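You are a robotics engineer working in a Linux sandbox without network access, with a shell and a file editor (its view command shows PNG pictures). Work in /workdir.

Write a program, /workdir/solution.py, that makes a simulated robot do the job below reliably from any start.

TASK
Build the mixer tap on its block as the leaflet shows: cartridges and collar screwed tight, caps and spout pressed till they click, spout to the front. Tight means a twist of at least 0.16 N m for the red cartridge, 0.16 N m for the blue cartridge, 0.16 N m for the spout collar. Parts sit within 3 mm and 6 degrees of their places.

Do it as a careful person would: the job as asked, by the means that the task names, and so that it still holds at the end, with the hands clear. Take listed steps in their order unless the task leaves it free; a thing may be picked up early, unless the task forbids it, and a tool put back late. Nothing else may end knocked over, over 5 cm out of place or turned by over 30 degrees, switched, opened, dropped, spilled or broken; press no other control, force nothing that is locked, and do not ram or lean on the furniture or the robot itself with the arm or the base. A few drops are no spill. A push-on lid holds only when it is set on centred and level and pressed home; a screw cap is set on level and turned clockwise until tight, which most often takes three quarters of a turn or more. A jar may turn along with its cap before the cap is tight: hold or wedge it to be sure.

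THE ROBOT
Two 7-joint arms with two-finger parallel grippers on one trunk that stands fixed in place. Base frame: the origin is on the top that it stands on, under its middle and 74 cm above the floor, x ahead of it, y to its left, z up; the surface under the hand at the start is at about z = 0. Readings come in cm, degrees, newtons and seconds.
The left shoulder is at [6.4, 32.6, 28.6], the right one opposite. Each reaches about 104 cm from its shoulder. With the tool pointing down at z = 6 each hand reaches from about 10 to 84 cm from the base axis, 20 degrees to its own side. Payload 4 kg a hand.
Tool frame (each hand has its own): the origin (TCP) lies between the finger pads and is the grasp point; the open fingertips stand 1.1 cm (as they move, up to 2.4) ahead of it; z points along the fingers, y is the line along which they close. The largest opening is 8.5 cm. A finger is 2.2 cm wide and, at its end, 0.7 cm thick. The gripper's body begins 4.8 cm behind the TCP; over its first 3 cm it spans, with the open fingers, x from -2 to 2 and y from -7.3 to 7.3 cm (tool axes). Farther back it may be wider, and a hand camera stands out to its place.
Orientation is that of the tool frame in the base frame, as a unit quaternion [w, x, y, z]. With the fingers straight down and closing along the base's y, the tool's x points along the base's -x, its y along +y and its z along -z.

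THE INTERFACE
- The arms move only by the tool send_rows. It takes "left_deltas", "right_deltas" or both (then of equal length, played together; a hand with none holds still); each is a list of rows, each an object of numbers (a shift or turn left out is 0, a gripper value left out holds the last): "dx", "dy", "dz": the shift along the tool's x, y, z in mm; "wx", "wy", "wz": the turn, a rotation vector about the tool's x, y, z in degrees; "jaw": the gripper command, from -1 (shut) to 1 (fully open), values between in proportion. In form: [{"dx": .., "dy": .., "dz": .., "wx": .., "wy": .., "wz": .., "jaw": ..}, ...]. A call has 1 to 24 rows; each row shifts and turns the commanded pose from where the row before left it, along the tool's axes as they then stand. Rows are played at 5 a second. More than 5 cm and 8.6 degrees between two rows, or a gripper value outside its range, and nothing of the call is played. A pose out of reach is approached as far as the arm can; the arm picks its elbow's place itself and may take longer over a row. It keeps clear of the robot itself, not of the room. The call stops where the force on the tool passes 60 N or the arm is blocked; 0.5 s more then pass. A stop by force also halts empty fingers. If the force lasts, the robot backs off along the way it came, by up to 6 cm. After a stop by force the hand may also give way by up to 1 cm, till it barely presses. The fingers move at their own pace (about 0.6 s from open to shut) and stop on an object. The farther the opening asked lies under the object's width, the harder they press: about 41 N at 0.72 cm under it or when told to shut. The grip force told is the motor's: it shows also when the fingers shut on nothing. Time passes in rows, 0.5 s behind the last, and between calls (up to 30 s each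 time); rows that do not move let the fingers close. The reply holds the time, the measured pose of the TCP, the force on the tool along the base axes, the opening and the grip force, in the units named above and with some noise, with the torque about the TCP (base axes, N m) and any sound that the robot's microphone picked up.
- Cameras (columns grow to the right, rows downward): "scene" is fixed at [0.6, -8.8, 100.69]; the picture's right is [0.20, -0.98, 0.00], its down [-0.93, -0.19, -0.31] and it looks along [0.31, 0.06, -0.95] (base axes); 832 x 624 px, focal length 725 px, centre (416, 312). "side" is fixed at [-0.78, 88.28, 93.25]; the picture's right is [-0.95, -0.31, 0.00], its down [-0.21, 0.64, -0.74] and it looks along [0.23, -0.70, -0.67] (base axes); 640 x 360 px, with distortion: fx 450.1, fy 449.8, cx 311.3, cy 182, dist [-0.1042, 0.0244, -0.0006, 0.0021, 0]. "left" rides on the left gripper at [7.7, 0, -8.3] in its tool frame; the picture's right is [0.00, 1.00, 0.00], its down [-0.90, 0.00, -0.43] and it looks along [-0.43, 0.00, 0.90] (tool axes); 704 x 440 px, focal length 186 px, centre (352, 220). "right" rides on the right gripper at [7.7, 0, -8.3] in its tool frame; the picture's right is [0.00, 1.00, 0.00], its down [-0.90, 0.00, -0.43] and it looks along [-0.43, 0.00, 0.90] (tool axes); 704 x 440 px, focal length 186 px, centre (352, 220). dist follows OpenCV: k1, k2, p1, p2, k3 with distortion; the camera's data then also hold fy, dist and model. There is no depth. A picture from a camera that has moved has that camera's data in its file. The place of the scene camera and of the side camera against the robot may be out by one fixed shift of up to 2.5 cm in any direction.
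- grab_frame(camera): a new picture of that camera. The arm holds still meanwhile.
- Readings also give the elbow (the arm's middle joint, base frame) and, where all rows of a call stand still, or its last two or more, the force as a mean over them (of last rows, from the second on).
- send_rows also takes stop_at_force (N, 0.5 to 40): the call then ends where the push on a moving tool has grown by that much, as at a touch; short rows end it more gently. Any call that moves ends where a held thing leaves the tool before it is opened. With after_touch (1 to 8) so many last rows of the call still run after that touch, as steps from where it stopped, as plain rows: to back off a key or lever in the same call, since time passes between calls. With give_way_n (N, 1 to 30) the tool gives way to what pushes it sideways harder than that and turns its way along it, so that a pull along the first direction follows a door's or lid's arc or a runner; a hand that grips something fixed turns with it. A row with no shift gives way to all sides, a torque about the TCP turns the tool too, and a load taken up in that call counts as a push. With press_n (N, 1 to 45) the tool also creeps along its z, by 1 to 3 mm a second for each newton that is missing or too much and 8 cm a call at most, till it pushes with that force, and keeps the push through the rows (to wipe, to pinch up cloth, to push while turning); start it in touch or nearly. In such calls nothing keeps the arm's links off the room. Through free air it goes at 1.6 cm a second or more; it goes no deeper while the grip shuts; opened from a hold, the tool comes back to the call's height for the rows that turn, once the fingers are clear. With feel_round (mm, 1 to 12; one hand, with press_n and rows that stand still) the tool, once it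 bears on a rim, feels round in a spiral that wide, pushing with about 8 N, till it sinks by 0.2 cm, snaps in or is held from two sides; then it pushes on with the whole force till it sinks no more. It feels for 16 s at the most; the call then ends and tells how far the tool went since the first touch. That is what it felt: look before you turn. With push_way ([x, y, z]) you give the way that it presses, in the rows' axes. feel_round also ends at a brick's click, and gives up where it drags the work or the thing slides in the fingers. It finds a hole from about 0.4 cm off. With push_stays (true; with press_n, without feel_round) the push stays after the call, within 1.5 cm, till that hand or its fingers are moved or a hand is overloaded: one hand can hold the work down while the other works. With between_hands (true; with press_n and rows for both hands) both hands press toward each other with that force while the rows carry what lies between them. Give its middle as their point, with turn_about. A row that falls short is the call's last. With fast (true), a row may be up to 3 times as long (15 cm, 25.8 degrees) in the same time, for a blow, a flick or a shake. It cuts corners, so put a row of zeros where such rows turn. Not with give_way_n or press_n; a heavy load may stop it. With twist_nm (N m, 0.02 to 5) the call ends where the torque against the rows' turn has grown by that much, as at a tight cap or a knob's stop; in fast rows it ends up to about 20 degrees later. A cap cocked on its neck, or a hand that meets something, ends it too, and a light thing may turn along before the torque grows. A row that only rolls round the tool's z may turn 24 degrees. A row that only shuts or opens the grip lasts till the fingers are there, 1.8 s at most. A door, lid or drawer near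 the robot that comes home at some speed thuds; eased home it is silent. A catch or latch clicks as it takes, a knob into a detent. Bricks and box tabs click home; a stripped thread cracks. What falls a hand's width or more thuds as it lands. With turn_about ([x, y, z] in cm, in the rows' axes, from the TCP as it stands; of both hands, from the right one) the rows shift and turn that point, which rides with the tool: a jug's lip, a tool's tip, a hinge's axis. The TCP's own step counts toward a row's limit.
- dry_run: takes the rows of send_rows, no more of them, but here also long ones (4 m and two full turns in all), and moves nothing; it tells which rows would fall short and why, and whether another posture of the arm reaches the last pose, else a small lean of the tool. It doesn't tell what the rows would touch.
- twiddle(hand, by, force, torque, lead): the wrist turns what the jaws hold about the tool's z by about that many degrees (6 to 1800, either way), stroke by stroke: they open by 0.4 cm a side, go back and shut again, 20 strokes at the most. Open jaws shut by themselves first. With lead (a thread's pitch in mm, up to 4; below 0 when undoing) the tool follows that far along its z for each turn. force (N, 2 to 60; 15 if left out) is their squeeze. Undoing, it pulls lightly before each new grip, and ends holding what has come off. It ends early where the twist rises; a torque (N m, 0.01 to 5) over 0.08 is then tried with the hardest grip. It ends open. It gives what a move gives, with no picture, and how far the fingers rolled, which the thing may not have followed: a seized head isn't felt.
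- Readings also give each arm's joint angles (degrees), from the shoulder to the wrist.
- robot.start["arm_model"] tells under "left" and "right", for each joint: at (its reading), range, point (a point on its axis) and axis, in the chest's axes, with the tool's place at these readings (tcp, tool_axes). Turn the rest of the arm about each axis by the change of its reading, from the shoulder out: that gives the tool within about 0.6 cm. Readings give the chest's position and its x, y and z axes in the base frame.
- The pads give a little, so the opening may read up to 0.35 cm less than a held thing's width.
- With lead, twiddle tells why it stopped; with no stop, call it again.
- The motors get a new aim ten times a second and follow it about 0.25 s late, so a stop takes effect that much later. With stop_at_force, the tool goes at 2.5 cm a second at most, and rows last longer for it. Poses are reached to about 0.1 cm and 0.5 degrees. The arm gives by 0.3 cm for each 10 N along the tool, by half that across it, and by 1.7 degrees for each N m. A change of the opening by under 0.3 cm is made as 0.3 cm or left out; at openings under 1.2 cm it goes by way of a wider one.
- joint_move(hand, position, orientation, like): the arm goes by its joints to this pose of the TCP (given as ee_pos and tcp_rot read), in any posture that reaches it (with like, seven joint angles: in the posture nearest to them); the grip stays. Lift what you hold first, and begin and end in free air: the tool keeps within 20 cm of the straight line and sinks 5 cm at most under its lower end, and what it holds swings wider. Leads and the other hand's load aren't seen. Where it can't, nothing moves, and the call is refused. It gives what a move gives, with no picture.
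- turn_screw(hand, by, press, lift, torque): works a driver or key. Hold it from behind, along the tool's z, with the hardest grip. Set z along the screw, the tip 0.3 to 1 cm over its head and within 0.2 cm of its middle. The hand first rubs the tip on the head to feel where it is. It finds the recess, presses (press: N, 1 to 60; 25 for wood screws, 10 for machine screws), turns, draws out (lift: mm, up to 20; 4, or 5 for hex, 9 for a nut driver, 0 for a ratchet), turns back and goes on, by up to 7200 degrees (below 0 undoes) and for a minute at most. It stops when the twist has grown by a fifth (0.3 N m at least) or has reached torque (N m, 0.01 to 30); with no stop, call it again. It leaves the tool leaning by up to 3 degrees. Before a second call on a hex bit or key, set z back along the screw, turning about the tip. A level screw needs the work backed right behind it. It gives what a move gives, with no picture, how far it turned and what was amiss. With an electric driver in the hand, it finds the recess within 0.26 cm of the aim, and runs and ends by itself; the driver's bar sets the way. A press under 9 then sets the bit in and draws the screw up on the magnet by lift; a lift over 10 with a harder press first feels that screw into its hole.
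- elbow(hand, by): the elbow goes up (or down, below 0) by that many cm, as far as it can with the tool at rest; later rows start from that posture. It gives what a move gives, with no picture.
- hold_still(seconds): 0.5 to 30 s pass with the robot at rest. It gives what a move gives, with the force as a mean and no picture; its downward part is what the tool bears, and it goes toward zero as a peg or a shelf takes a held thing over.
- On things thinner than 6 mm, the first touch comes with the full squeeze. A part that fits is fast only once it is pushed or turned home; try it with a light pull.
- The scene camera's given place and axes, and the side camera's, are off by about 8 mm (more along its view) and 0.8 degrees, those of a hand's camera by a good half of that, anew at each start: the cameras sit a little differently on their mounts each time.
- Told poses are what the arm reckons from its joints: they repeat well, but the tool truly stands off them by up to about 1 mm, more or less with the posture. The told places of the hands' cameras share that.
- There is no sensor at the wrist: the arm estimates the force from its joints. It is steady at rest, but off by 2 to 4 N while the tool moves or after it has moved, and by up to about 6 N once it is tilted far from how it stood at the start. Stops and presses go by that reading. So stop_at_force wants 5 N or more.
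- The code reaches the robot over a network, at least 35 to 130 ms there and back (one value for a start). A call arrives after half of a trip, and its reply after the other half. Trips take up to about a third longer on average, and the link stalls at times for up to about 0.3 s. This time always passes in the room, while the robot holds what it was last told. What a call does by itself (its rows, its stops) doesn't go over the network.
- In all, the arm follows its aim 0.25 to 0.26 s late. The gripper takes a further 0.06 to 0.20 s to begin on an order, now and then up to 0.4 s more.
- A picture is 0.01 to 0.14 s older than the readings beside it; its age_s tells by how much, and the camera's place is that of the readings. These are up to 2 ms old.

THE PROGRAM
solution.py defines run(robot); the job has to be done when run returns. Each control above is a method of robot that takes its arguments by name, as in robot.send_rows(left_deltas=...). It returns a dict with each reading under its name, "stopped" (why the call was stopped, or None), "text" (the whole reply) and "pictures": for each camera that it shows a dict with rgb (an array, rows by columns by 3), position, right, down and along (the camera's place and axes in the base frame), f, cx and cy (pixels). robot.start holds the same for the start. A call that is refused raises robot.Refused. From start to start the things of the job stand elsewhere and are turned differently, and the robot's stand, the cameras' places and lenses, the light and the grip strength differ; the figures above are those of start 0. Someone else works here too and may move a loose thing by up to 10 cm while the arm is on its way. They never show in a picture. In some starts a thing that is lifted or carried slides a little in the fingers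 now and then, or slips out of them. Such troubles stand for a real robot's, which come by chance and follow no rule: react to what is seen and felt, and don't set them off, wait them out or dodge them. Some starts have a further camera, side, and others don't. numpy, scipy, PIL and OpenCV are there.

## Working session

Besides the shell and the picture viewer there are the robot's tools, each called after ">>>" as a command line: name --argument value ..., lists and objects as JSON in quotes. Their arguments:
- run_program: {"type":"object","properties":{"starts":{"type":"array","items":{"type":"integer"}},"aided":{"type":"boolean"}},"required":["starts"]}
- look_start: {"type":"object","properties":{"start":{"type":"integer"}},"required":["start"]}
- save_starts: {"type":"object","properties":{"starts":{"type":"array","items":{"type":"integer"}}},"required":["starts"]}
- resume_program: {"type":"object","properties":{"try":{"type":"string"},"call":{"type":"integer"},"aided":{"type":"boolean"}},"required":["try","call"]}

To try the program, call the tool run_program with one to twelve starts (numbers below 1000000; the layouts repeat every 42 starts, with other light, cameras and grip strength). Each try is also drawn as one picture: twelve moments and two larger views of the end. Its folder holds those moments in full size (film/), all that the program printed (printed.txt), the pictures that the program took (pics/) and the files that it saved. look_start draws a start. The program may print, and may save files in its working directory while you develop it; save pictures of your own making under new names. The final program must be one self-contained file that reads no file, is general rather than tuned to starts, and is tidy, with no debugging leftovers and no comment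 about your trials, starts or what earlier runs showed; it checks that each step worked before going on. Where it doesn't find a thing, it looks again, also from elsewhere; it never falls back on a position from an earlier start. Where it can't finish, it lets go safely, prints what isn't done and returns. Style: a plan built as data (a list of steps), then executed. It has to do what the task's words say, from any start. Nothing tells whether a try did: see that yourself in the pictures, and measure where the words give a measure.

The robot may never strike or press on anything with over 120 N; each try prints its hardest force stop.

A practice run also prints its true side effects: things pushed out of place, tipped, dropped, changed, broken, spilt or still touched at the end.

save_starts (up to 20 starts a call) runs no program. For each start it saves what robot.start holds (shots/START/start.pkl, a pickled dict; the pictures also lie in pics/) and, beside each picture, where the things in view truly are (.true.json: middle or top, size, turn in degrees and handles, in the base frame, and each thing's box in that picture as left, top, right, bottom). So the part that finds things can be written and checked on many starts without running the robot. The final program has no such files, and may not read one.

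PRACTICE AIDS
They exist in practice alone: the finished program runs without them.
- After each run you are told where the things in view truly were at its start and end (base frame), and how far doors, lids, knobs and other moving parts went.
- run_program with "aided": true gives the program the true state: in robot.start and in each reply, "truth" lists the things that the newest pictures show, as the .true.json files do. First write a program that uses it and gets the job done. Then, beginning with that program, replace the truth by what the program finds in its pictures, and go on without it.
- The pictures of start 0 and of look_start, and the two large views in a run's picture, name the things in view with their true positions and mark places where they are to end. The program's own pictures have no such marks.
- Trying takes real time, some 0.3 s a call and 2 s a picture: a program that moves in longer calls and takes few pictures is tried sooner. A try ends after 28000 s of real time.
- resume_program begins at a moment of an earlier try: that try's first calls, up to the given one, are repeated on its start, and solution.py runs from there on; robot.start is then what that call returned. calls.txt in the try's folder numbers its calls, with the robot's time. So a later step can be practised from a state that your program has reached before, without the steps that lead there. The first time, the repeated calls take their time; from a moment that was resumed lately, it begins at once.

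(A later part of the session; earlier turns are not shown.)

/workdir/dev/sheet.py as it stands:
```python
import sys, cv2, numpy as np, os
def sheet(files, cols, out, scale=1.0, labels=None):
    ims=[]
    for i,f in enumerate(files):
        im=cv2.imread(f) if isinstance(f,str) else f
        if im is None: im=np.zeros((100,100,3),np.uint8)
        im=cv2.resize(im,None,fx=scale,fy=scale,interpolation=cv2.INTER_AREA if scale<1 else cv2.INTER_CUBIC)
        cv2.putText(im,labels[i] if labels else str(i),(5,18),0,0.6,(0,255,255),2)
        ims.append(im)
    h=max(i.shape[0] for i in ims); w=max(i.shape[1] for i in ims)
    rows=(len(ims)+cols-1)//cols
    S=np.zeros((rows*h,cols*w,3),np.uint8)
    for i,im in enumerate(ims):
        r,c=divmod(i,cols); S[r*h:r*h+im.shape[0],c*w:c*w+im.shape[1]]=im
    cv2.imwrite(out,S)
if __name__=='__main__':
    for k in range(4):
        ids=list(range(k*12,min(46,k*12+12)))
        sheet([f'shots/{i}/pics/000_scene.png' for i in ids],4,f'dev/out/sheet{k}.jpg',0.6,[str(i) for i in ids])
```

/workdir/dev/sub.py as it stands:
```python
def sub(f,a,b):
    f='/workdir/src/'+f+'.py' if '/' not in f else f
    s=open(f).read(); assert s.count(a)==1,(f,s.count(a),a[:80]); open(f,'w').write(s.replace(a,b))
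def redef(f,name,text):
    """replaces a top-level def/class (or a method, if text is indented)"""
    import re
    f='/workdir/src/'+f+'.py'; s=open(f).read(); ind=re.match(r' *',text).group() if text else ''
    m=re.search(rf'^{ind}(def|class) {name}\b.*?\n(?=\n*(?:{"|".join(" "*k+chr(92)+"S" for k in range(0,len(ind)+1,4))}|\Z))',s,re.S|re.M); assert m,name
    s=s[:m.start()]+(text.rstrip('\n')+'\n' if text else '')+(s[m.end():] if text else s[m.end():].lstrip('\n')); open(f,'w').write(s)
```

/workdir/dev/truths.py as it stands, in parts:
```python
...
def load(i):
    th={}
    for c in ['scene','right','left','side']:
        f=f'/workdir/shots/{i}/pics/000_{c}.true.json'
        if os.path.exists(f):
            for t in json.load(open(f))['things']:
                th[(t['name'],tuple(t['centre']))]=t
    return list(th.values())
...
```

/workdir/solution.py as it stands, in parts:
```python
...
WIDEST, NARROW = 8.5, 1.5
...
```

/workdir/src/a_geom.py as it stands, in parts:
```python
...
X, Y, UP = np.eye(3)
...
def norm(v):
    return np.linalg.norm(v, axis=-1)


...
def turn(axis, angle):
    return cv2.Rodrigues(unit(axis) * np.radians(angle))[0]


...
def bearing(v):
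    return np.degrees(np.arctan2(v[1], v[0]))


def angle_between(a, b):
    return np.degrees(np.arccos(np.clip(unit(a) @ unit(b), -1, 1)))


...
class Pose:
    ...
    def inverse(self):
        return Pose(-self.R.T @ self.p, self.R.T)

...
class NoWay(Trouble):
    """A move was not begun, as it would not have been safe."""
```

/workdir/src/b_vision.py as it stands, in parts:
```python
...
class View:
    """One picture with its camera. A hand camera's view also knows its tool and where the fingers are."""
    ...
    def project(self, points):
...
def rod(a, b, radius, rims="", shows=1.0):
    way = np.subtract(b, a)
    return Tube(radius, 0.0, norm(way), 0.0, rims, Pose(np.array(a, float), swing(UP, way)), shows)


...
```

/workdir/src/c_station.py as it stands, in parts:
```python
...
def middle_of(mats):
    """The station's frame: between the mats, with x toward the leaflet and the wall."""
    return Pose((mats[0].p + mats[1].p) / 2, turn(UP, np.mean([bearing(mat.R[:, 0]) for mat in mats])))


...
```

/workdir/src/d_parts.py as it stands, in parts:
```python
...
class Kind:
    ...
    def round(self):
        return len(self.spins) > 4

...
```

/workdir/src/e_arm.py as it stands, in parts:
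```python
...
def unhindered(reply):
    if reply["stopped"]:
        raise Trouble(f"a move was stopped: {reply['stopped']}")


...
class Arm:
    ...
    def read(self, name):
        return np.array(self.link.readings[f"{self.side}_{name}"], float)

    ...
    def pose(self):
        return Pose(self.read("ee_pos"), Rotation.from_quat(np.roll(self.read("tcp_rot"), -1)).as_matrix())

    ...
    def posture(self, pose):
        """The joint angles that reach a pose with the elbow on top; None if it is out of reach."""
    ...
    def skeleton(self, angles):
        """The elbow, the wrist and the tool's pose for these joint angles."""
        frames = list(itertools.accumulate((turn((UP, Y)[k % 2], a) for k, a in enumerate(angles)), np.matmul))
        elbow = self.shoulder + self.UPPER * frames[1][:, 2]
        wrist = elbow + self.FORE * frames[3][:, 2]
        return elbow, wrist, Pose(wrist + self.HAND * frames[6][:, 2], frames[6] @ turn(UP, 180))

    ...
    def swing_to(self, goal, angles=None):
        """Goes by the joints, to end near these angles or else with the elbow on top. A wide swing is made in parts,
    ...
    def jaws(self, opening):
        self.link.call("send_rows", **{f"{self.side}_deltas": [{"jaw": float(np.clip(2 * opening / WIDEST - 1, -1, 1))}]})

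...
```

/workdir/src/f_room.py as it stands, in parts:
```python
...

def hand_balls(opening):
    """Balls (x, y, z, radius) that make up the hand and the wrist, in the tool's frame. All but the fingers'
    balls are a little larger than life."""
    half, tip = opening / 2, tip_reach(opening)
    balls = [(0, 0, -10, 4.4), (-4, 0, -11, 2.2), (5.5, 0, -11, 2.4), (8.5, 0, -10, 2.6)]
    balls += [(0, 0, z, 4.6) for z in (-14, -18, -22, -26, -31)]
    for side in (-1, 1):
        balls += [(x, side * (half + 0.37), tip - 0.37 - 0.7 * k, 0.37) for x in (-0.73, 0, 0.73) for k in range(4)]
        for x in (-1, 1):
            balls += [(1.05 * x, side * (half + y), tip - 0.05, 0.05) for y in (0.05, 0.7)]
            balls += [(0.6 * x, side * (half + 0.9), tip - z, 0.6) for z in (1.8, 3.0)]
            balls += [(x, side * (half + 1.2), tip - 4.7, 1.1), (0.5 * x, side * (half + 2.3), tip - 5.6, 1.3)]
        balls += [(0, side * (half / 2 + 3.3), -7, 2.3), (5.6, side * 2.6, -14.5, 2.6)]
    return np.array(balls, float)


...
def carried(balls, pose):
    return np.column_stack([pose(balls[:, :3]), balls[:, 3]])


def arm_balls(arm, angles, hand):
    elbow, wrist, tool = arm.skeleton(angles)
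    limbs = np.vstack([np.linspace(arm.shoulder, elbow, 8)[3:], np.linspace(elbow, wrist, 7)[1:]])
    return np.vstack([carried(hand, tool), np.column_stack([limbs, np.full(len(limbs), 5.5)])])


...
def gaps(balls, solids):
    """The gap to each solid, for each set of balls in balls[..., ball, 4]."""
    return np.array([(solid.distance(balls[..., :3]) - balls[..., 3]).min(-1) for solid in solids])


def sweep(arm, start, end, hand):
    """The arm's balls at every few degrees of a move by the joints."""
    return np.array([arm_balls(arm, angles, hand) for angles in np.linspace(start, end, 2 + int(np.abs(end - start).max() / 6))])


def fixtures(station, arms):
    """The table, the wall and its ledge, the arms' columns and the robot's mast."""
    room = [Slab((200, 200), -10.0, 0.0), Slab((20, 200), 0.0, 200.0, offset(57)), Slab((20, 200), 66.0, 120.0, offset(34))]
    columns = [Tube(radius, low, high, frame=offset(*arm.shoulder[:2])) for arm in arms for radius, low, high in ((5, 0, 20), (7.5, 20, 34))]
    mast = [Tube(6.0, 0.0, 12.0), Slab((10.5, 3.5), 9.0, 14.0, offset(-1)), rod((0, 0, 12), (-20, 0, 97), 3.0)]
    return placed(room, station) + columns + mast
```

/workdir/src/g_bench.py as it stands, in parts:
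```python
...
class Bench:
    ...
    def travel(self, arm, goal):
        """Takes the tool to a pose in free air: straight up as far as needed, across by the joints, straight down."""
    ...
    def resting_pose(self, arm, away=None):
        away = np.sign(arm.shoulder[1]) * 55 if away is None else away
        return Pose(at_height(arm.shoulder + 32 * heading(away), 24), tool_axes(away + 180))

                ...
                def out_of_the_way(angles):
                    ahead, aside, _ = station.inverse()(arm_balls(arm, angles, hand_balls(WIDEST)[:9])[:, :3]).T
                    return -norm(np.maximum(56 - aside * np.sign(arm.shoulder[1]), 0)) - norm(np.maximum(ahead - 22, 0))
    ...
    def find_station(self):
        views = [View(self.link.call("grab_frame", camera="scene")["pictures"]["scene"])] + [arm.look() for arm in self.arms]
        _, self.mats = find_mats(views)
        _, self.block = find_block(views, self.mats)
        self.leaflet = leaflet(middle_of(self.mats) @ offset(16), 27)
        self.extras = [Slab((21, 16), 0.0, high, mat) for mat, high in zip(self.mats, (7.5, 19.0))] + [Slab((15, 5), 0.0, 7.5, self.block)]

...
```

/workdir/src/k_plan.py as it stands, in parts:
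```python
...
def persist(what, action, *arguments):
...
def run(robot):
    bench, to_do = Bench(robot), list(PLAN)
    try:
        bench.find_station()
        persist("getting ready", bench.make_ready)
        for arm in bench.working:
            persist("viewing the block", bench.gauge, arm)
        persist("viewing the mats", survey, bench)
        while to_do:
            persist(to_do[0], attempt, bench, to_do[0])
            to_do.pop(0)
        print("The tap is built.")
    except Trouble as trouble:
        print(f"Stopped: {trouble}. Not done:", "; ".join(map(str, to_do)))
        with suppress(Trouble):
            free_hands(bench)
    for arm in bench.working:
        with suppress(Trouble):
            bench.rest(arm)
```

View /workdir/dev/out/rot.png

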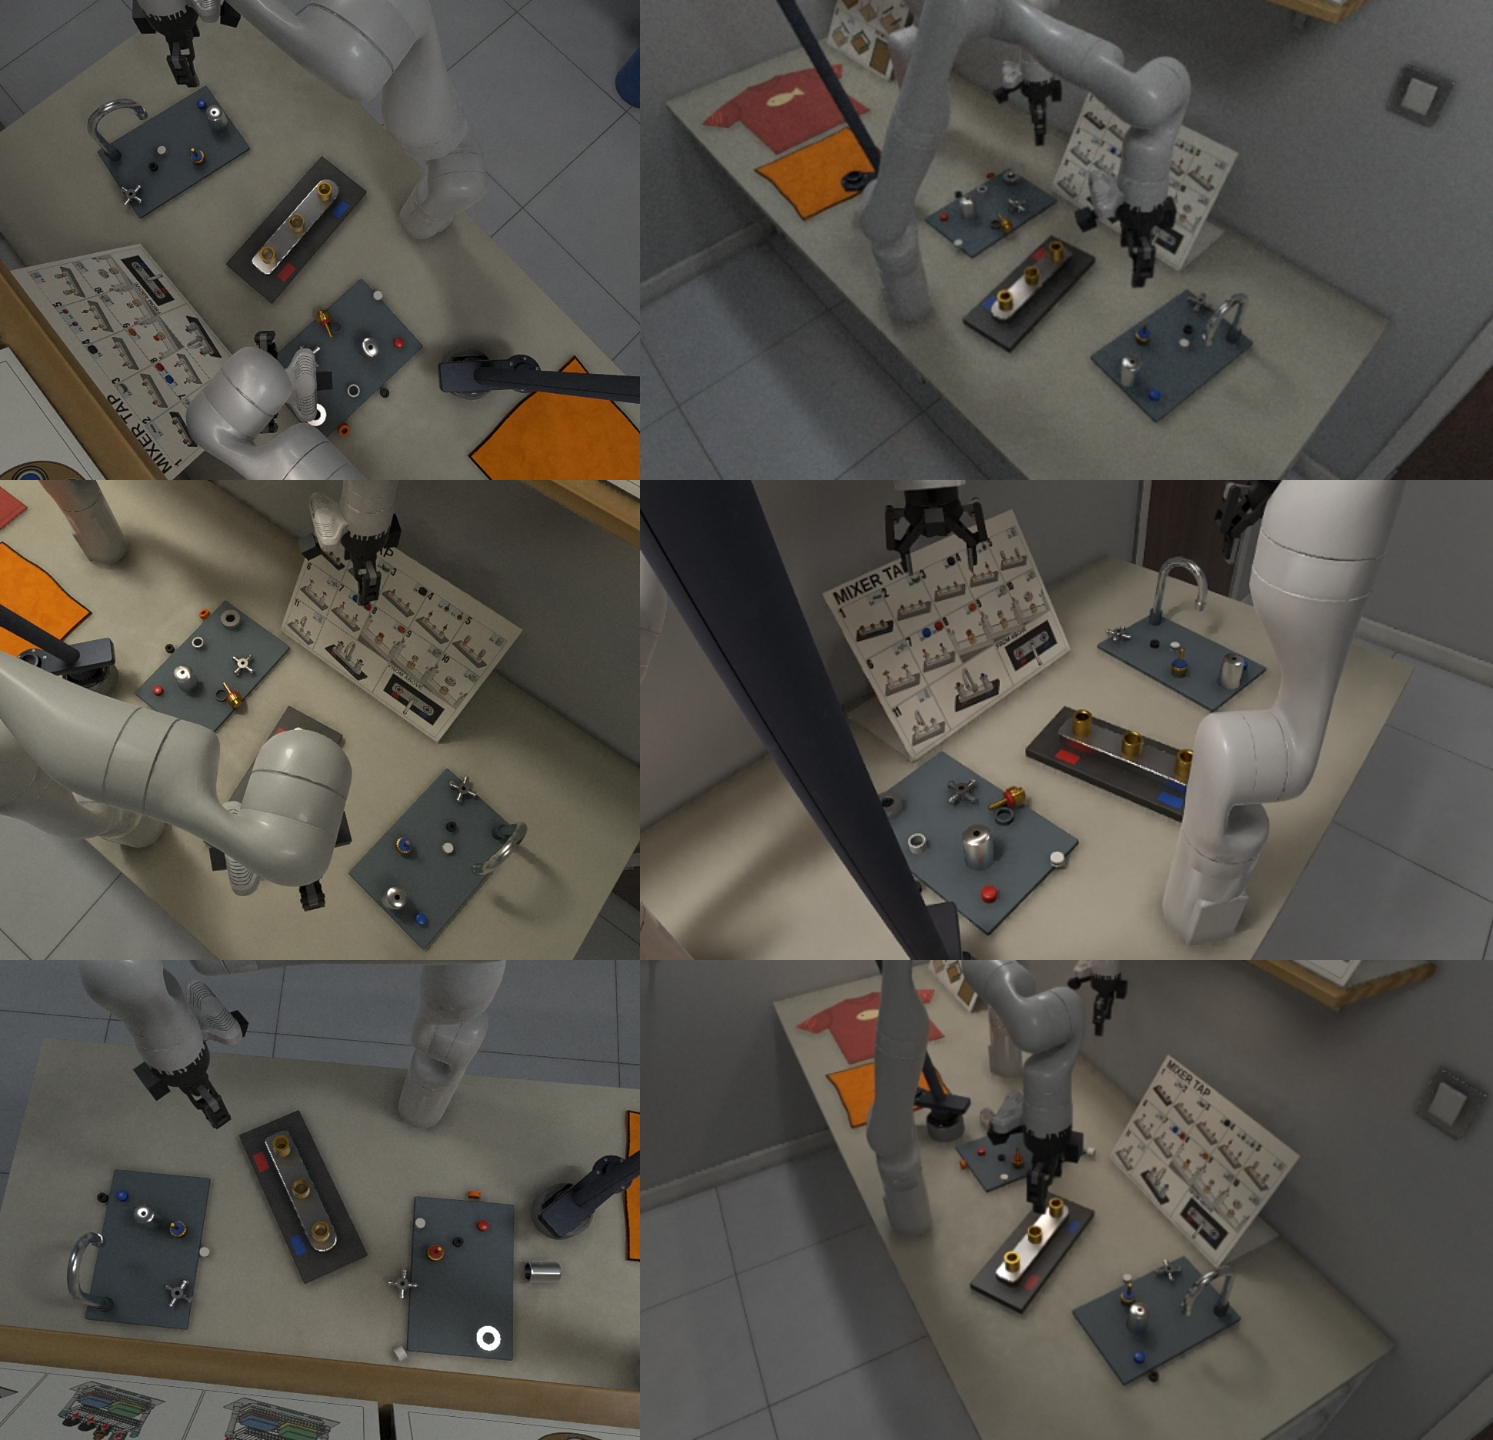

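```bash
cd /workdir && python3 - <<'E'
exec(open('dev/sub.py').read())
sub('f_room',"""    return np.vstack([carried(hand, tool), np.column_stack([limbs, np.full(len(limbs), 5.5)])])""",
"""    return np.vstack([carried(hand, tool), np.column_stack([limbs, np.full(len(limbs), 5.5)]), [*elbow, 7.5]])""")
sub('f_room','''def fixtures(station, arms):''','''def hops_toward(arm, start, target, hand, solids, room):
    """Postures on the way from one to another, a short move apart, for as long as the arm keeps its room."""
    for end in np.linspace(start, target, 2 + int(np.abs(target - start).max() / 25))[1:]:
        elbow, _, tool = arm.skeleton(end)
        if not (18 < tool.p[2] < 60 and gaps(carried(hand, tool), [rod(arm.shoulder, elbow, 9)]).min() > 0
                and (gaps(sweep(arm, start, end, hand), solids).min(-1) > room).all()):
            return
        yield end
        start = end


def hops_to(arm, goal, hand, solids, dice):
    """Postures that lead from the arm's own to the goal. Two random trees grow from the ends till they meet."""
    def grow(tree, target):
        path = min(tree, key=lambda path: norm(path[-1] - target))
        for end in hops_toward(arm, path[-1], target, hand, solids, room):
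            path = path + [end]
            tree.append(path)
        return path

    room = np.minimum(gaps(arm_balls(arm, arm.angles, hand), solids) - 0.3, 2.0)
    trees = [[arm.angles]], [[goal]]
    for k in range(3000):
        target = dice.uniform(arm.LIMITS * [-1, -1, -1, 0.25, -1, -1, -1], arm.LIMITS) * 0.93 if k else goal
        one = grow(trees[k % 2], target)
        other = grow(trees[1 - k % 2], one[-1])
        if norm(one[-1] - other[-1]) < 1e-6:
            path = (one + other[-2::-1])[::-1 if k % 2 else 1]
            break
    else:
        raise NoWay("the arm can't get to its rest")
    for _ in range(150):
        i, j = np.sort(dice.choice(len(path), 2, replace=False))
        cut = list(hops_toward(arm, path[i], path[j], hand, solids, room))
        if cut and norm(cut[-1] - path[j]) < 1e-6:
            path[i + 1:j + 1] = cut
    return path[1:]


def fixtures(station, arms):''')
redef('g_bench','creep','    ')
E
grep -n "def rest" -A22 src/g_bench.py | sed -n 1,45p
```

```text
96:    def resting_pose(self, arm, away=None):
97-        away = np.sign(arm.shoulder[1]) * 55 if away is None else away
98-        return Pose(at_height(arm.shoulder + 32 * heading(away), 24), tool_axes(away + 180))
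99-
100:    def rest(self, arm):
101-        goal = self.resting_pose(arm)
102-        if norm(arm.pose.p - goal.p) > 3:
103-            self.travel(arm, goal)
104-
105-    
106-
107-    def make_ready(self):
108-        """Brings each arm that has room to work to its rest; one that stands too near the wall only gets out of the way."""
109-        station = middle_of(self.mats)
110-        for arm in self.arms:
111-            if station.inverse()(arm.shoulder)[0] < -10:
112-                goal = arm.posture(self.resting_pose(arm))
113-                self.creep(arm, lambda angles: -norm((angles - goal) * [1, 1, 1, 1, 1, 1, 0.5]) if norm(angles - goal) > 25 else 0, goal)
114-                self.rest(arm)
115-                arm.jaws(NARROW)
116-                self.working.append(arm)
117-            else:
118-                def out_of_the_way(angles):
119-                    ahead, aside, _ = station.inverse()(arm_balls(arm, angles, hand_balls(WIDEST)[:9])[:, :3]).T
120-                    return -norm(np.maximum(56 - aside * np.sign(arm.shoulder[1]), 0)) - norm(np.maximum(ahead - 22, 0))
121-                self.creep(arm, out_of_the_way)
122-
```

```bash
cd /workdir && python3 - <<'E'
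exec(open('dev/sub.py').read())
sub('g_bench',"""            self.travel(arm, goal)

    

""","""            self.travel(arm, goal)

""")
sub('f_room','''def hops_to(arm, goal, hand, solids, dice):
    """Postures that lead from the arm's own to the goal. Two random trees grow from the ends till they meet."""''','''def hops_to(arm, goals, hand, solids, dice):
    """Postures that lead from the arm's own to one of the goals. Two random trees grow from the ends till they meet."""''')
sub('f_room',"trees = [[arm.angles]], [[goal]]","trees = [[arm.angles]], [[goal] for goal in goals]")
sub('f_room',"target = dice.uniform(arm.LIMITS * [-1, -1, -1, 0.25, -1, -1, -1], arm.LIMITS) * 0.93 if k else goal","target = any_posture(arm, dice) if k else goals[0]")
sub('f_room','def hops_toward(','''def any_posture(arm, dice):
    return 0.93 * dice.uniform(arm.LIMITS * [-1, -1, -1, 0.25, -1, -1, -1], arm.LIMITS)


def hops_toward(''')
redef('g_bench','make_ready','''    def out_of_the_way(self, arm):
        """Postures in which the whole arm is beside the station, well above the table and off the wall."""
        station, hand, solids = middle_of(self.mats), self.hand(arm), self.solids(arm)
        for angles in (any_posture(arm, self.dice) for _ in range(5000)):
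            balls = arm_balls(arm, angles, hand)
            ahead, aside, height = station.inverse()(balls[:, :3]).T
            if np.abs(aside).min() > 60 and ahead.max() < 18 and 24 < height.min() < 50 and gaps(balls, solids).min() > 3:
                yield angles

    def make_ready(self, arm):
        """Brings an arm that has room to work to its rest; one that stands too near the wall only gets out of the way."""
        works = middle_of(self.mats).inverse()(arm.shoulder)[0] < -10
        goals = [arm.posture(self.resting_pose(arm))] if works else list(self.out_of_the_way(arm))
        arm.jaws(NARROW)
        for angles in hops_to(arm, goals, self.hand(arm), self.solids(arm), self.dice):
            unhindered(arm.swing_to(arm.skeleton(angles)[2], angles))
        self.working += [arm] * bool(works)
''')
sub('k_plan','''        persist("getting ready", bench.make_ready)
''','''        for arm in sorted(bench.arms, key=lambda arm: middle_of(bench.mats).inverse()(arm.shoulder)[0]):
            persist("getting ready", bench.make_ready, arm)
''')
E
cat > dev/fake.py <<'E'
exec(open('/workdir/dev/base.py').read())
class Fake:
    class Refused(Exception): pass
    def __init__(s,i): s.start=pickle.load(open(f'/workdir/shots/{i}/start.pkl','rb')); s.r=dict(s.start,stopped=None,text=''); s.n=0
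    def grab_frame(s,camera): return {'pictures':s.start['pictures'],'text':''}
    def joint_move(s,hand,position,orientation,like):
        s.r=dict(s.r); s.r[hand+'_ee_pos']=position; s.r[hand+'_tcp_rot']=orientation; s.r[hand+'_joint angles']=like; s.n+=1
        if os.environ.get('V'): print(hand,np.round(like),np.round(position))
        return s.r
    def send_rows(s,**k):
        s.r=dict(s.r); s.r[('left' if 'left_deltas' in k else 'right')+'_opening']=1.5; return s.r
if __name__=='__main__':
  for i in map(int,sys.argv[1:]):
    f=Fake(i); b=Bench(f); b.find_station(); t=time.time(); n=[]
    try:
        for a in sorted(b.arms,key=lambda arm: middle_of(b.mats).inverse()(arm.shoulder)[0]): b.make_ready(a); n.append(f.n)
    except Trouble as e: print('TROUBLE',e)
    print(i,n,len(b.working),round(time.time()-t,1),end=' | ',flush=True)
E
timeout 550 python3 dev/fake.py $(seq 0 45) 78 2>&1 | tail -20
```

```text
0 [8, 14] 2 1.3 | 1 [6, 12] 2 1.1 | 2 [6, 12] 2 1.1 | 3 [6, 18] 1 3.2 | 4 [7, 13] 2 1.3 | 5 [6, 12] 2 1.1 | 6 [6, 12] 2 1.0 | 7 [7, 13] 2 1.1 | 8 [8, 14] 2 1.2 | 9 [6, 13] 2 1.0 | 10 [6, 12] 2 1.1 | 11 [6, 12] 2 1.2 | 12 [6, 12] 2 1.0 | 13 [6, 12] 2 1.0 | 14 [6, 11] 2 1.1 | 15 [7, 13] 2 1.1 | 16 [6, 12] 2 1.2 | 17 [7, 14] 2 1.1 | 18 [7, 13] 2 1.0 | 19 [7, 13] 2 1.2 | 20 [7, 14] 2 1.1 | 21 [6, 13] 2 1.0 | 22 [6, 12] 2 1.1 | 23 [7, 14] 2 0.9 | 24 [6, 11] 2 1.1 | 25 [6, 13] 2 1.2 | 26 [7, 13] 2 1.2 | 27 [7, 13] 2 1.2 | 28 [6, 13] 2 0.9 | 29 [7, 13] 2 1.1 | 30 [6, 13] 2 1.0 | 31 [6, 14] 2 1.2 | 32 [7, 13] 2 1.2 | 33 [6, 13] 2 1.2 | 34 [8, 14] 2 1.2 | 35 [6, 13] 1 2.7 | 36 [6, 11] 2 0.9 | 37 [8, 14] 2 1.0 | 38 [6, 14] 2 0.9 | 39 [6, 12] 2 1.1 | 40 [6, 13] 2 1.0 | 41 [6, 12] 2 1.0 | 42 [7, 14] 2 1.0 | 43 [6, 13] 2 1.1 | 44 [6, 13] 2 0.8 | TROUBLE the arm can't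 get to its rest
45 [7] 1 12.1 | 78 [6, 13] 2 1.1 | 
```

```bash
cd /workdir && cat > /tmp/q.py <<'E'
__name__='x'
exec(open('/workdir/dev/fake.py').read())
for i in (45,3,35):
    f=Fake(i); b=Bench(f); b.find_station(); b.make_ready(b.arms[1]); a=b.arms[0]; a.jaws(1.5); st=middle_of(b.mats)
    print(i,a.angles,a.pose.p,gaps(arm_balls(a,a.angles,b.hand(a)),b.solids(a)).round(0),len(list(b.out_of_the_way(a))))
    try:
        for q in hops_to(a,list(b.out_of_the_way(a)),b.hand(a),b.solids(a),b.dice):
            e,w,t=a.skeleton(q); print('  ',q.round(0),*st.inverse()(np.array([e,w,t.p])).round(0),gaps(arm_balls(a,q,b.hand(a)),b.solids(a)).min().round(1))
    except Trouble as e: print(e)
print(f.start['arm_model']['left']['range'])
E
python3 /tmp/q.py
```

```text
45 [-39.4  46.4   1.1  39.9  -0.8  93.6 141.4] [54.04 -6.08 28.63] [26.  9.  1. 17.  3. 44. 38. 32. 29. 25. 27. 39. 30. 31. 29. 37. 44.  7. 19. 23. 26. 39. 42. 46. 53.] 392
the arm can't get to its rest
3 [-54.2  26.    9.5  88.   -4.5  66.4 136.1] [37.55 -2.13 22.76] [20. 20. -0. 19.  5. 33. 29. 29. 25. 23. 19. 46. 23. 25. 24. 31. 37. 13. 13. 33. 19. 30. 36. 45. 53.] 381
   [-54.   9.  -8.  92. -25.  58. 132.] [ 7. 64. 70.] [ 3. 33. 64.] [-10.  23.  38.] -0.4
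   [-54.  -7. -25.  95. -45.  49. 127.] [ 7. 76. 70.] [-6. 48. 71.] [-29.  35.  54.] -0.4
   [-34. -16. -25. 100. -40.  50. 117.] [ 3. 82. 69.] [ 0. 50. 72.] [-15.  30.  54.] 3.5
   [-14. -24. -26. 104. -36.  52. 107.] [-4. 84. 67.] [ 4. 54. 71.] [-1. 30. 52.] 4.7
   [  6. -33. -26. 108. -31.  53.  97.] [-13.  82.  64.] [ 5. 57. 70.] [12. 34. 51.] 2.7
   [ 24. -43. -10. 114. -17.  68.  92.] [-21.  77.  60.] [ 7. 66. 69.] [23. 54. 45.] -0.1
   [ 31. -49.  11. 119.  -3.  87.  93.] [-25.  74.  56.] [ 5. 76. 66.] [17. 71. 38.] 2.5
   [ 33. -45.  24. 116.  17.  77.  86.] [-23.  72.  58.] [ 5. 82. 67.] [20. 87. 40.] 2.6
   [ 36. -42.  37. 113.  37.  67.  78.] [-21.  71.  60.] [ 4. 88. 66.] [ 15. 103.  42.] 3.7
   [ 38. -39.  50. 109.  57.  57.  71.] [-19.  70.  61.] [ 1. 93. 65.] [  5. 116.  45.] 3.9
35 [ 104.9  -38.6  -77.3  112.3  -38.2   80.2 -141.4] [36.44 25.75 24.4 ] [23. -1.  1. 18.  4. 48. 36. 30. 29. 14. 27. 63. 47. 50. 66. 58. 50.  8. 18. 50. 45. 30. 33. 53. 67.] 189
   [  82.  -35.  -79.  109.  -38.   77. -127.] [-4. 52. 63.] [21. 34. 58.] [22. 31. 27.] 0.9
   [  58.  -31.  -81.  105.  -37.   74. -112.] [-5. 62. 64.] [ 9. 34. 60.] [ 8. 29. 29.] 2.5
   [  40.  -47.  -57.  103.  -39.   80. -118.] [-14.  70.  57.] [-1. 42. 65.] [ 4. 31. 36.] 2.4
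   [  21.  -62.  -34.  100.  -42.   86. -125.] [-17.  83.  48.] [-9. 60. 68.] [-4. 39. 46.] 3.1
   [   2.  -78.  -10.   98.  -44.   91. -131.] [-12.  95.  38.] [-9. 83. 67.] [-9. 55. 54.] 3.1
   [  -9.  -96.   10.   94.  -50.   96. -143.] [ -6. 101.  24.] [ -2. 104.  55.] [-11.  75.  57.] 4.9
[[-175.0, 175.0], [-126.0, 126.0], [-175.0, 175.0], [2.0, 145.0], [-175.0, 175.0], [-117.0, 117.0], [-175.0, 175.0]]
```

```bash
cd /workdir && cat > /tmp/q.py <<'E'
__name__='x'
exec(open('/workdir/dev/fake.py').read())
ims=[]
for i,c in ((3,'scene'),(35,'scene'),(45,'scene'),(3,'side'),(35,'side'),(9,'scene')):
    f=Fake(i); b=Bench(f); b.find_station(); st=middle_of(b.mats); v=View(f.start['pictures'][c]); im=v.rgb[...,::-1].copy(); im=np.clip(im*1.4,0,255).astype('u1')
    print(i,c,st.inverse()(v.eye))
    for x,z,col in ((14,66,(0,255,0)),(12,72,(0,0,255)),(10,76,(255,0,0))):
        for p in v.project(st([[x,y,z] for y in range(-60,100,2)])):
            if abs(p).max()<2000: cv2.circle(im,tuple(int(k) for k in p),2,col,-1)
    ims.append(im)
sheet(ims,3,'dev/out/rot.png',0.75)
E
python3 /tmp/q.py
```

```text
3 scene [  1.38  23.84 103.23]
35 scene [ 14.14   5.25 108.69]
45 scene [-22.41 -17.33 102.23]
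3 side [-66.43 -65.96 103.65]
35 side [-55.13 -75.46 104.45]
9 scene [-42.91   5.21 104.28]
```

View /workdir/dev/out/rot.png

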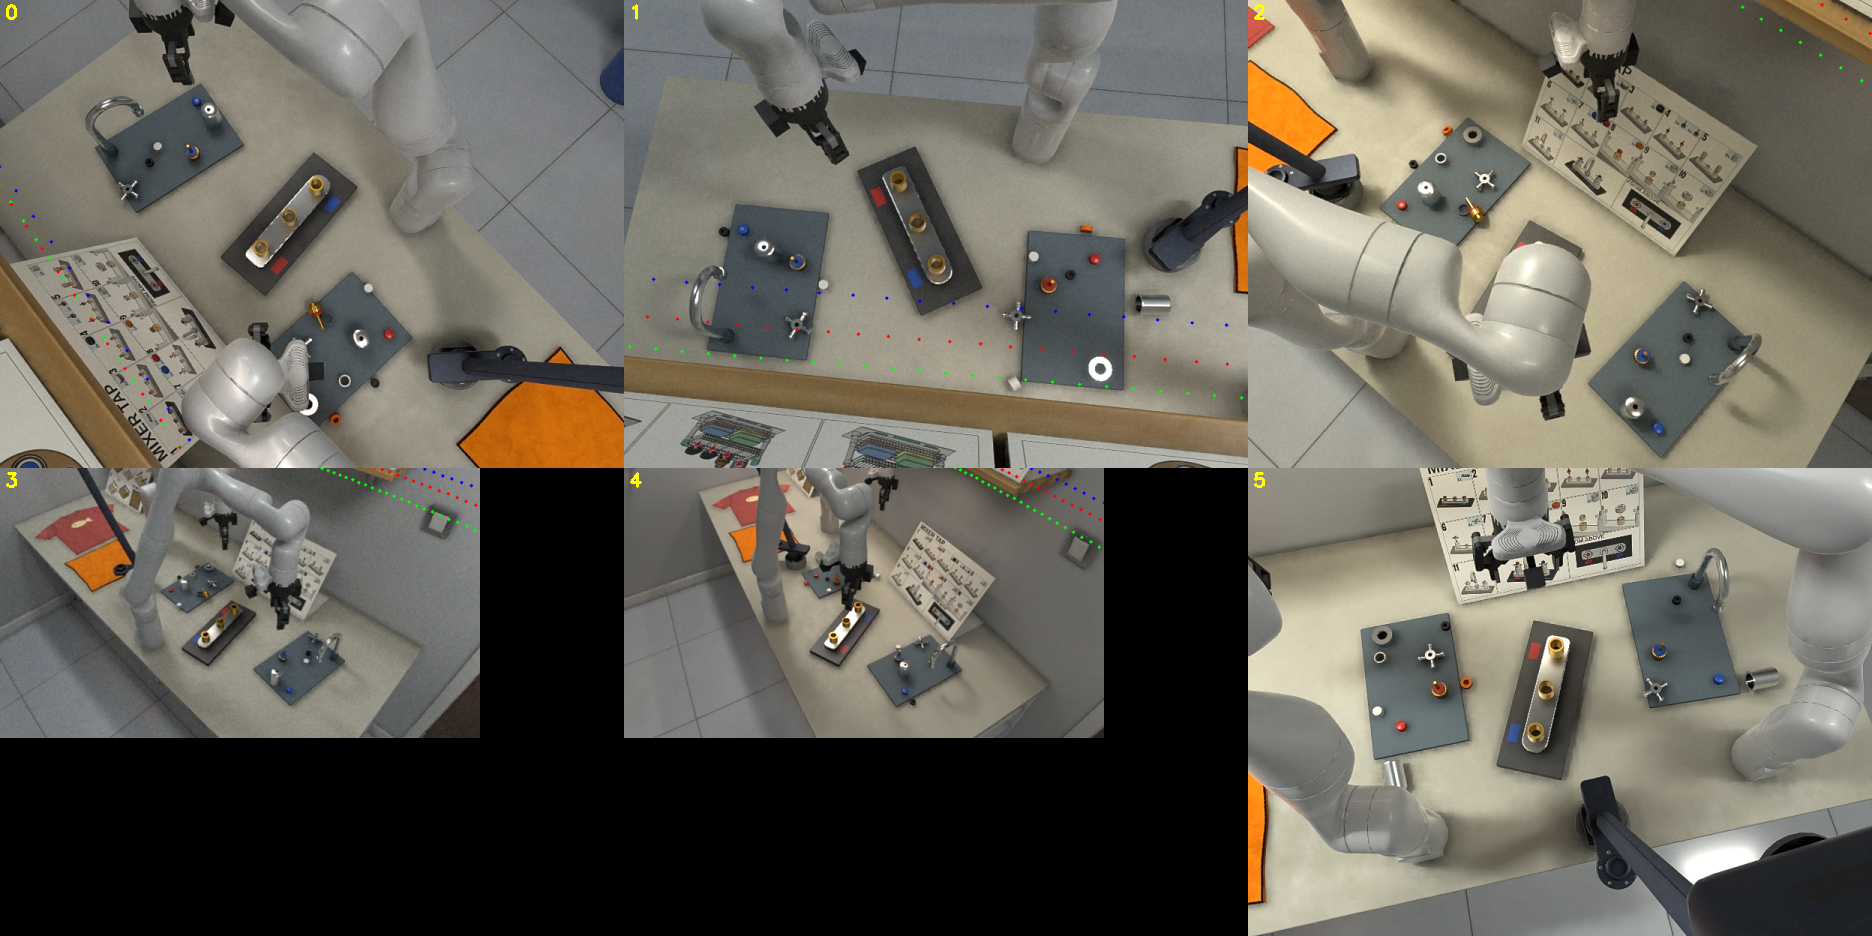

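```bash
cd /workdir && python3 - <<'E'
exec(open('dev/sub.py').read())
redef('f_room','hops_toward','''def hops_toward(arm, start, target, hand, solids):
    """Postures on the way from one to another, a short move apart, for as long as the arm has room or gains some."""
    for end in np.linspace(start, target, 2 + int(np.abs(target - start).max() / 25))[1:]:
        elbow, _, tool = arm.skeleton(end)
        if not 18 < tool.p[2] < 60 or gaps(carried(hand, tool), [rod(arm.shoulder, elbow, 9)]).min() < 0:
            return
        room = gaps(sweep(arm, start, end, hand), solids)
        if (room.min(1) < np.minimum(room[:, 0] - 0.3, 2.5)).any() or (room[:, -1] < np.minimum(room[:, 0] + 1.5, 2.5)).any():
            return
        yield end
        start = end
''')
sub('f_room',"""    room = np.minimum(gaps(arm_balls(arm, arm.angles, hand), solids) - 0.3, 2.0)
""","")
sub('f_room',"path[-1], target, hand, solids, room)","path[-1], target, hand, solids)")
sub('f_room',"path[j], hand, solids, room)","path[j], hand, solids)")
sub('g_bench',"gaps(balls, solids).min() > 3:","gaps(balls, solids).min() > 2.5:")
E
cat > /tmp/q.py <<'E'
__name__='x'
exec(open('/workdir/dev/fake.py').read())
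for i in (45,3,35):
    f=Fake(i); b=Bench(f); b.find_station(); b.make_ready(b.arms[1]); a=b.arms[0]; a.jaws(1.5); st=middle_of(b.mats)
    h,S=b.hand(a),b.solids(a)
    print(i,np.bincount([len(list(hops_toward(a,a.angles,any_posture(a,b.dice),h,S))) for _ in range(300)]))
    G=list(b.out_of_the_way(a))
    print(i,np.bincount([len(list(hops_toward(a,g,any_posture(a,b.dice),h,S))) for g in G]))
E
python3 /tmp/q.py
```

```text
45 [259  29   8   2   1   0   0   1]
45 [304  61  28   6   7   4]
3 [264  23   6   2   2   2   0   0   1]
3 [289  55  27   8   9   0   4   1]
35 [290   7   3]
35 [157  27   6   3   3]
```

```bash
cd /workdir && python3 - <<'E'
exec(open('dev/sub.py').read())
redef('f_room','any_posture','''def any_posture(arm, dice):
    """A random posture with the tool at a middling height."""
    while True:
        angles = 0.93 * dice.uniform(arm.LIMITS * [-1, -0.7, -1, 0.25, -1, 0, -1], arm.LIMITS * [1, 0.7, 1, 1, 1, 1, 1])
        if 24 < arm.skeleton(angles)[2].p[2] < 55:
            return angles
''')
sub('g_bench',"for _ in range(5000)):","for _ in range(1500)):")
sub('g_bench',"24 < height.min() < 50 and","height.min() > 24 and")
E
cat > /tmp/q.py <<'E'
__name__='x'
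exec(open('/workdir/dev/fake.py').read())
for i in (45,3,35):
    f=Fake(i); b=Bench(f); b.find_station(); b.make_ready(b.arms[1]); a=b.arms[0]; a.jaws(1.5); st=middle_of(b.mats)
    h,S=b.hand(a),b.solids(a)
    for k in range(6):
        t=time.time()
        try: P=hops_to(a,list(b.out_of_the_way(a)),h,S,b.dice); print(i,len(P),round(time.time()-t),end=' | ')
        except Trouble as e: print(i,'fail',round(time.time()-t),end=' | '); P=[]
    print()
    for q in P:
        e,w,t=a.skeleton(q); print('  ',q.round(0),*st.inverse()(np.array([e,w,t.p])).round(0),gaps(arm_balls(a,q,b.hand(a)),b.solids(a)).min().round(1))
print([(np.round(Bench(Fake(i)).arms[k].angles[[3,5]])).tolist() for i in range(46) for k in (0,1) if Bench(Fake(i)).arms[k].angles[5]<20])
E
python3 /tmp/q.py
```

```text
45 fail 16 | 45 fail 16 | 45 fail 16 | 45 fail 17 | 45 fail 17 | 45 fail 17 | 
3 fail 17 | 3 fail 17 | 3 fail 17 | 3 fail 17 | 3 fail 17 | 3 fail 17 | 
35 11 5 | 35 11 4 | 35 15 8 | 35 fail 14 | 35 21 5 | 35 fail 14 | 
[]
```

```bash
cd /workdir && python3 - <<'E'
exec(open('dev/sub.py').read())
redef('f_room','any_posture','''def hanging(angles):
    """The same posture, but with the wrist bent so that the tool points down."""
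    down = -(turn(Y, angles[1]) @ turn(UP, angles[2]) @ turn(Y, angles[3]))[2]
    return np.array([*angles[:4], bearing(down), angle_between(down, UP), angles[6]])


def any_posture(arm, dice):
    """A random posture with the tool hanging at a middling height."""
    while True:
        angles = hanging(dice.uniform(arm.LIMITS * [-1, -1, -1, 0.25, -1, -1, -1], arm.LIMITS))
        if (np.abs(angles) < 0.97 * arm.LIMITS).all() and arm.skeleton(angles)[2].p[2] > 20:
            return angles
''')
redef('f_room','hops_toward','''def hops_toward(arm, start, target, hand, solids):
    """Postures on the way from one to another, a short move apart, for as long as the arm has room or gains some."""
    for end in map(hanging, np.linspace(start, target, 2 + int(np.abs((target - start) * EFFORT).max() / 20))[1:]):
        elbow, _, tool = arm.skeleton(end)
        if (np.abs(end) > arm.LIMITS).any() or abs(end[4] - start[4]) > 40 or tool.p[2] < 16 or gaps(carried(hand, tool), [rod(arm.shoulder, elbow, 8)]) < 0:
            return
        room = gaps(sweep(arm, start, end, hand), solids)
        if (room.min(1) < np.minimum(room[:, 0] - 0.3, 2.5)).any() or (room[:, -1] < np.minimum(room[:, 0] + 1, 2.5)).any():
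            return
        yield end
        start = end
''')
sub('f_room',"key=lambda path: norm(path[-1] - target))","key=lambda path: norm((path[-1] - target) * EFFORT))")
sub('f_room',"def hand_balls(opening):","""EFFORT = np.array([1, 1, 1, 1, 0, 0, 0.4])      # how much a turn of each joint counts


def hand_balls(opening):""")
sub('g_bench',"height.min() > 24 and","height.min() > 20 and")
sub('g_bench',"for _ in range(1500)):","for _ in range(500)):")
E
python3 /tmp/q.py
```

```text
45 14 16 | 45 fail 16 | 45 12 15 | 45 fail 16 | 45 13 11 | 45 fail 17 | 
3 fail 17 | 3 14 13 | 3 fail 16 | 3 13 12 | 3 16 11 | 3 fail 16 | 
35 12 5 | 35 11 1 | 35 8 1 | 35 9 4 | 35 11 7 | 35 7 2 | 
   [  86.  -39.  -94.   99.  -40.   81. -130.] [-4. 49. 61.] [16. 26. 56.] [16. 26. 25.] 3.7
   [  66.  -34.  -89.   97.  -34.   84. -128.] [-6. 58. 64.] [ 7. 30. 61.] [ 7. 30. 30.] 3.8
   [  50.  -34.  -77.   98.  -33.   91. -122.] [-7. 65. 63.] [ 2. 35. 64.] [ 2. 35. 33.] 4.3
   [  33.  -35.  -65.   98.  -32.   97. -115.] [-7. 72. 63.] [-1. 41. 67.] [-1. 41. 36.] 4.2
   [  17.  -36.  -53.   99.  -29.  103. -108.] [-5. 78. 63.] [-2. 48. 70.] [-2. 48. 39.] 4.2
   [   1.  -37.  -41.   99.  -24.  109. -102.] [-1. 84. 62.] [-1. 54. 72.] [-1. 54. 41.] 4.1
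   [-14. -43. -55.  95. -36. 109. -93.] [ 3. 91. 59.] [-13.  65.  70.] [-13.  65.  39.] 2.7
[]
```

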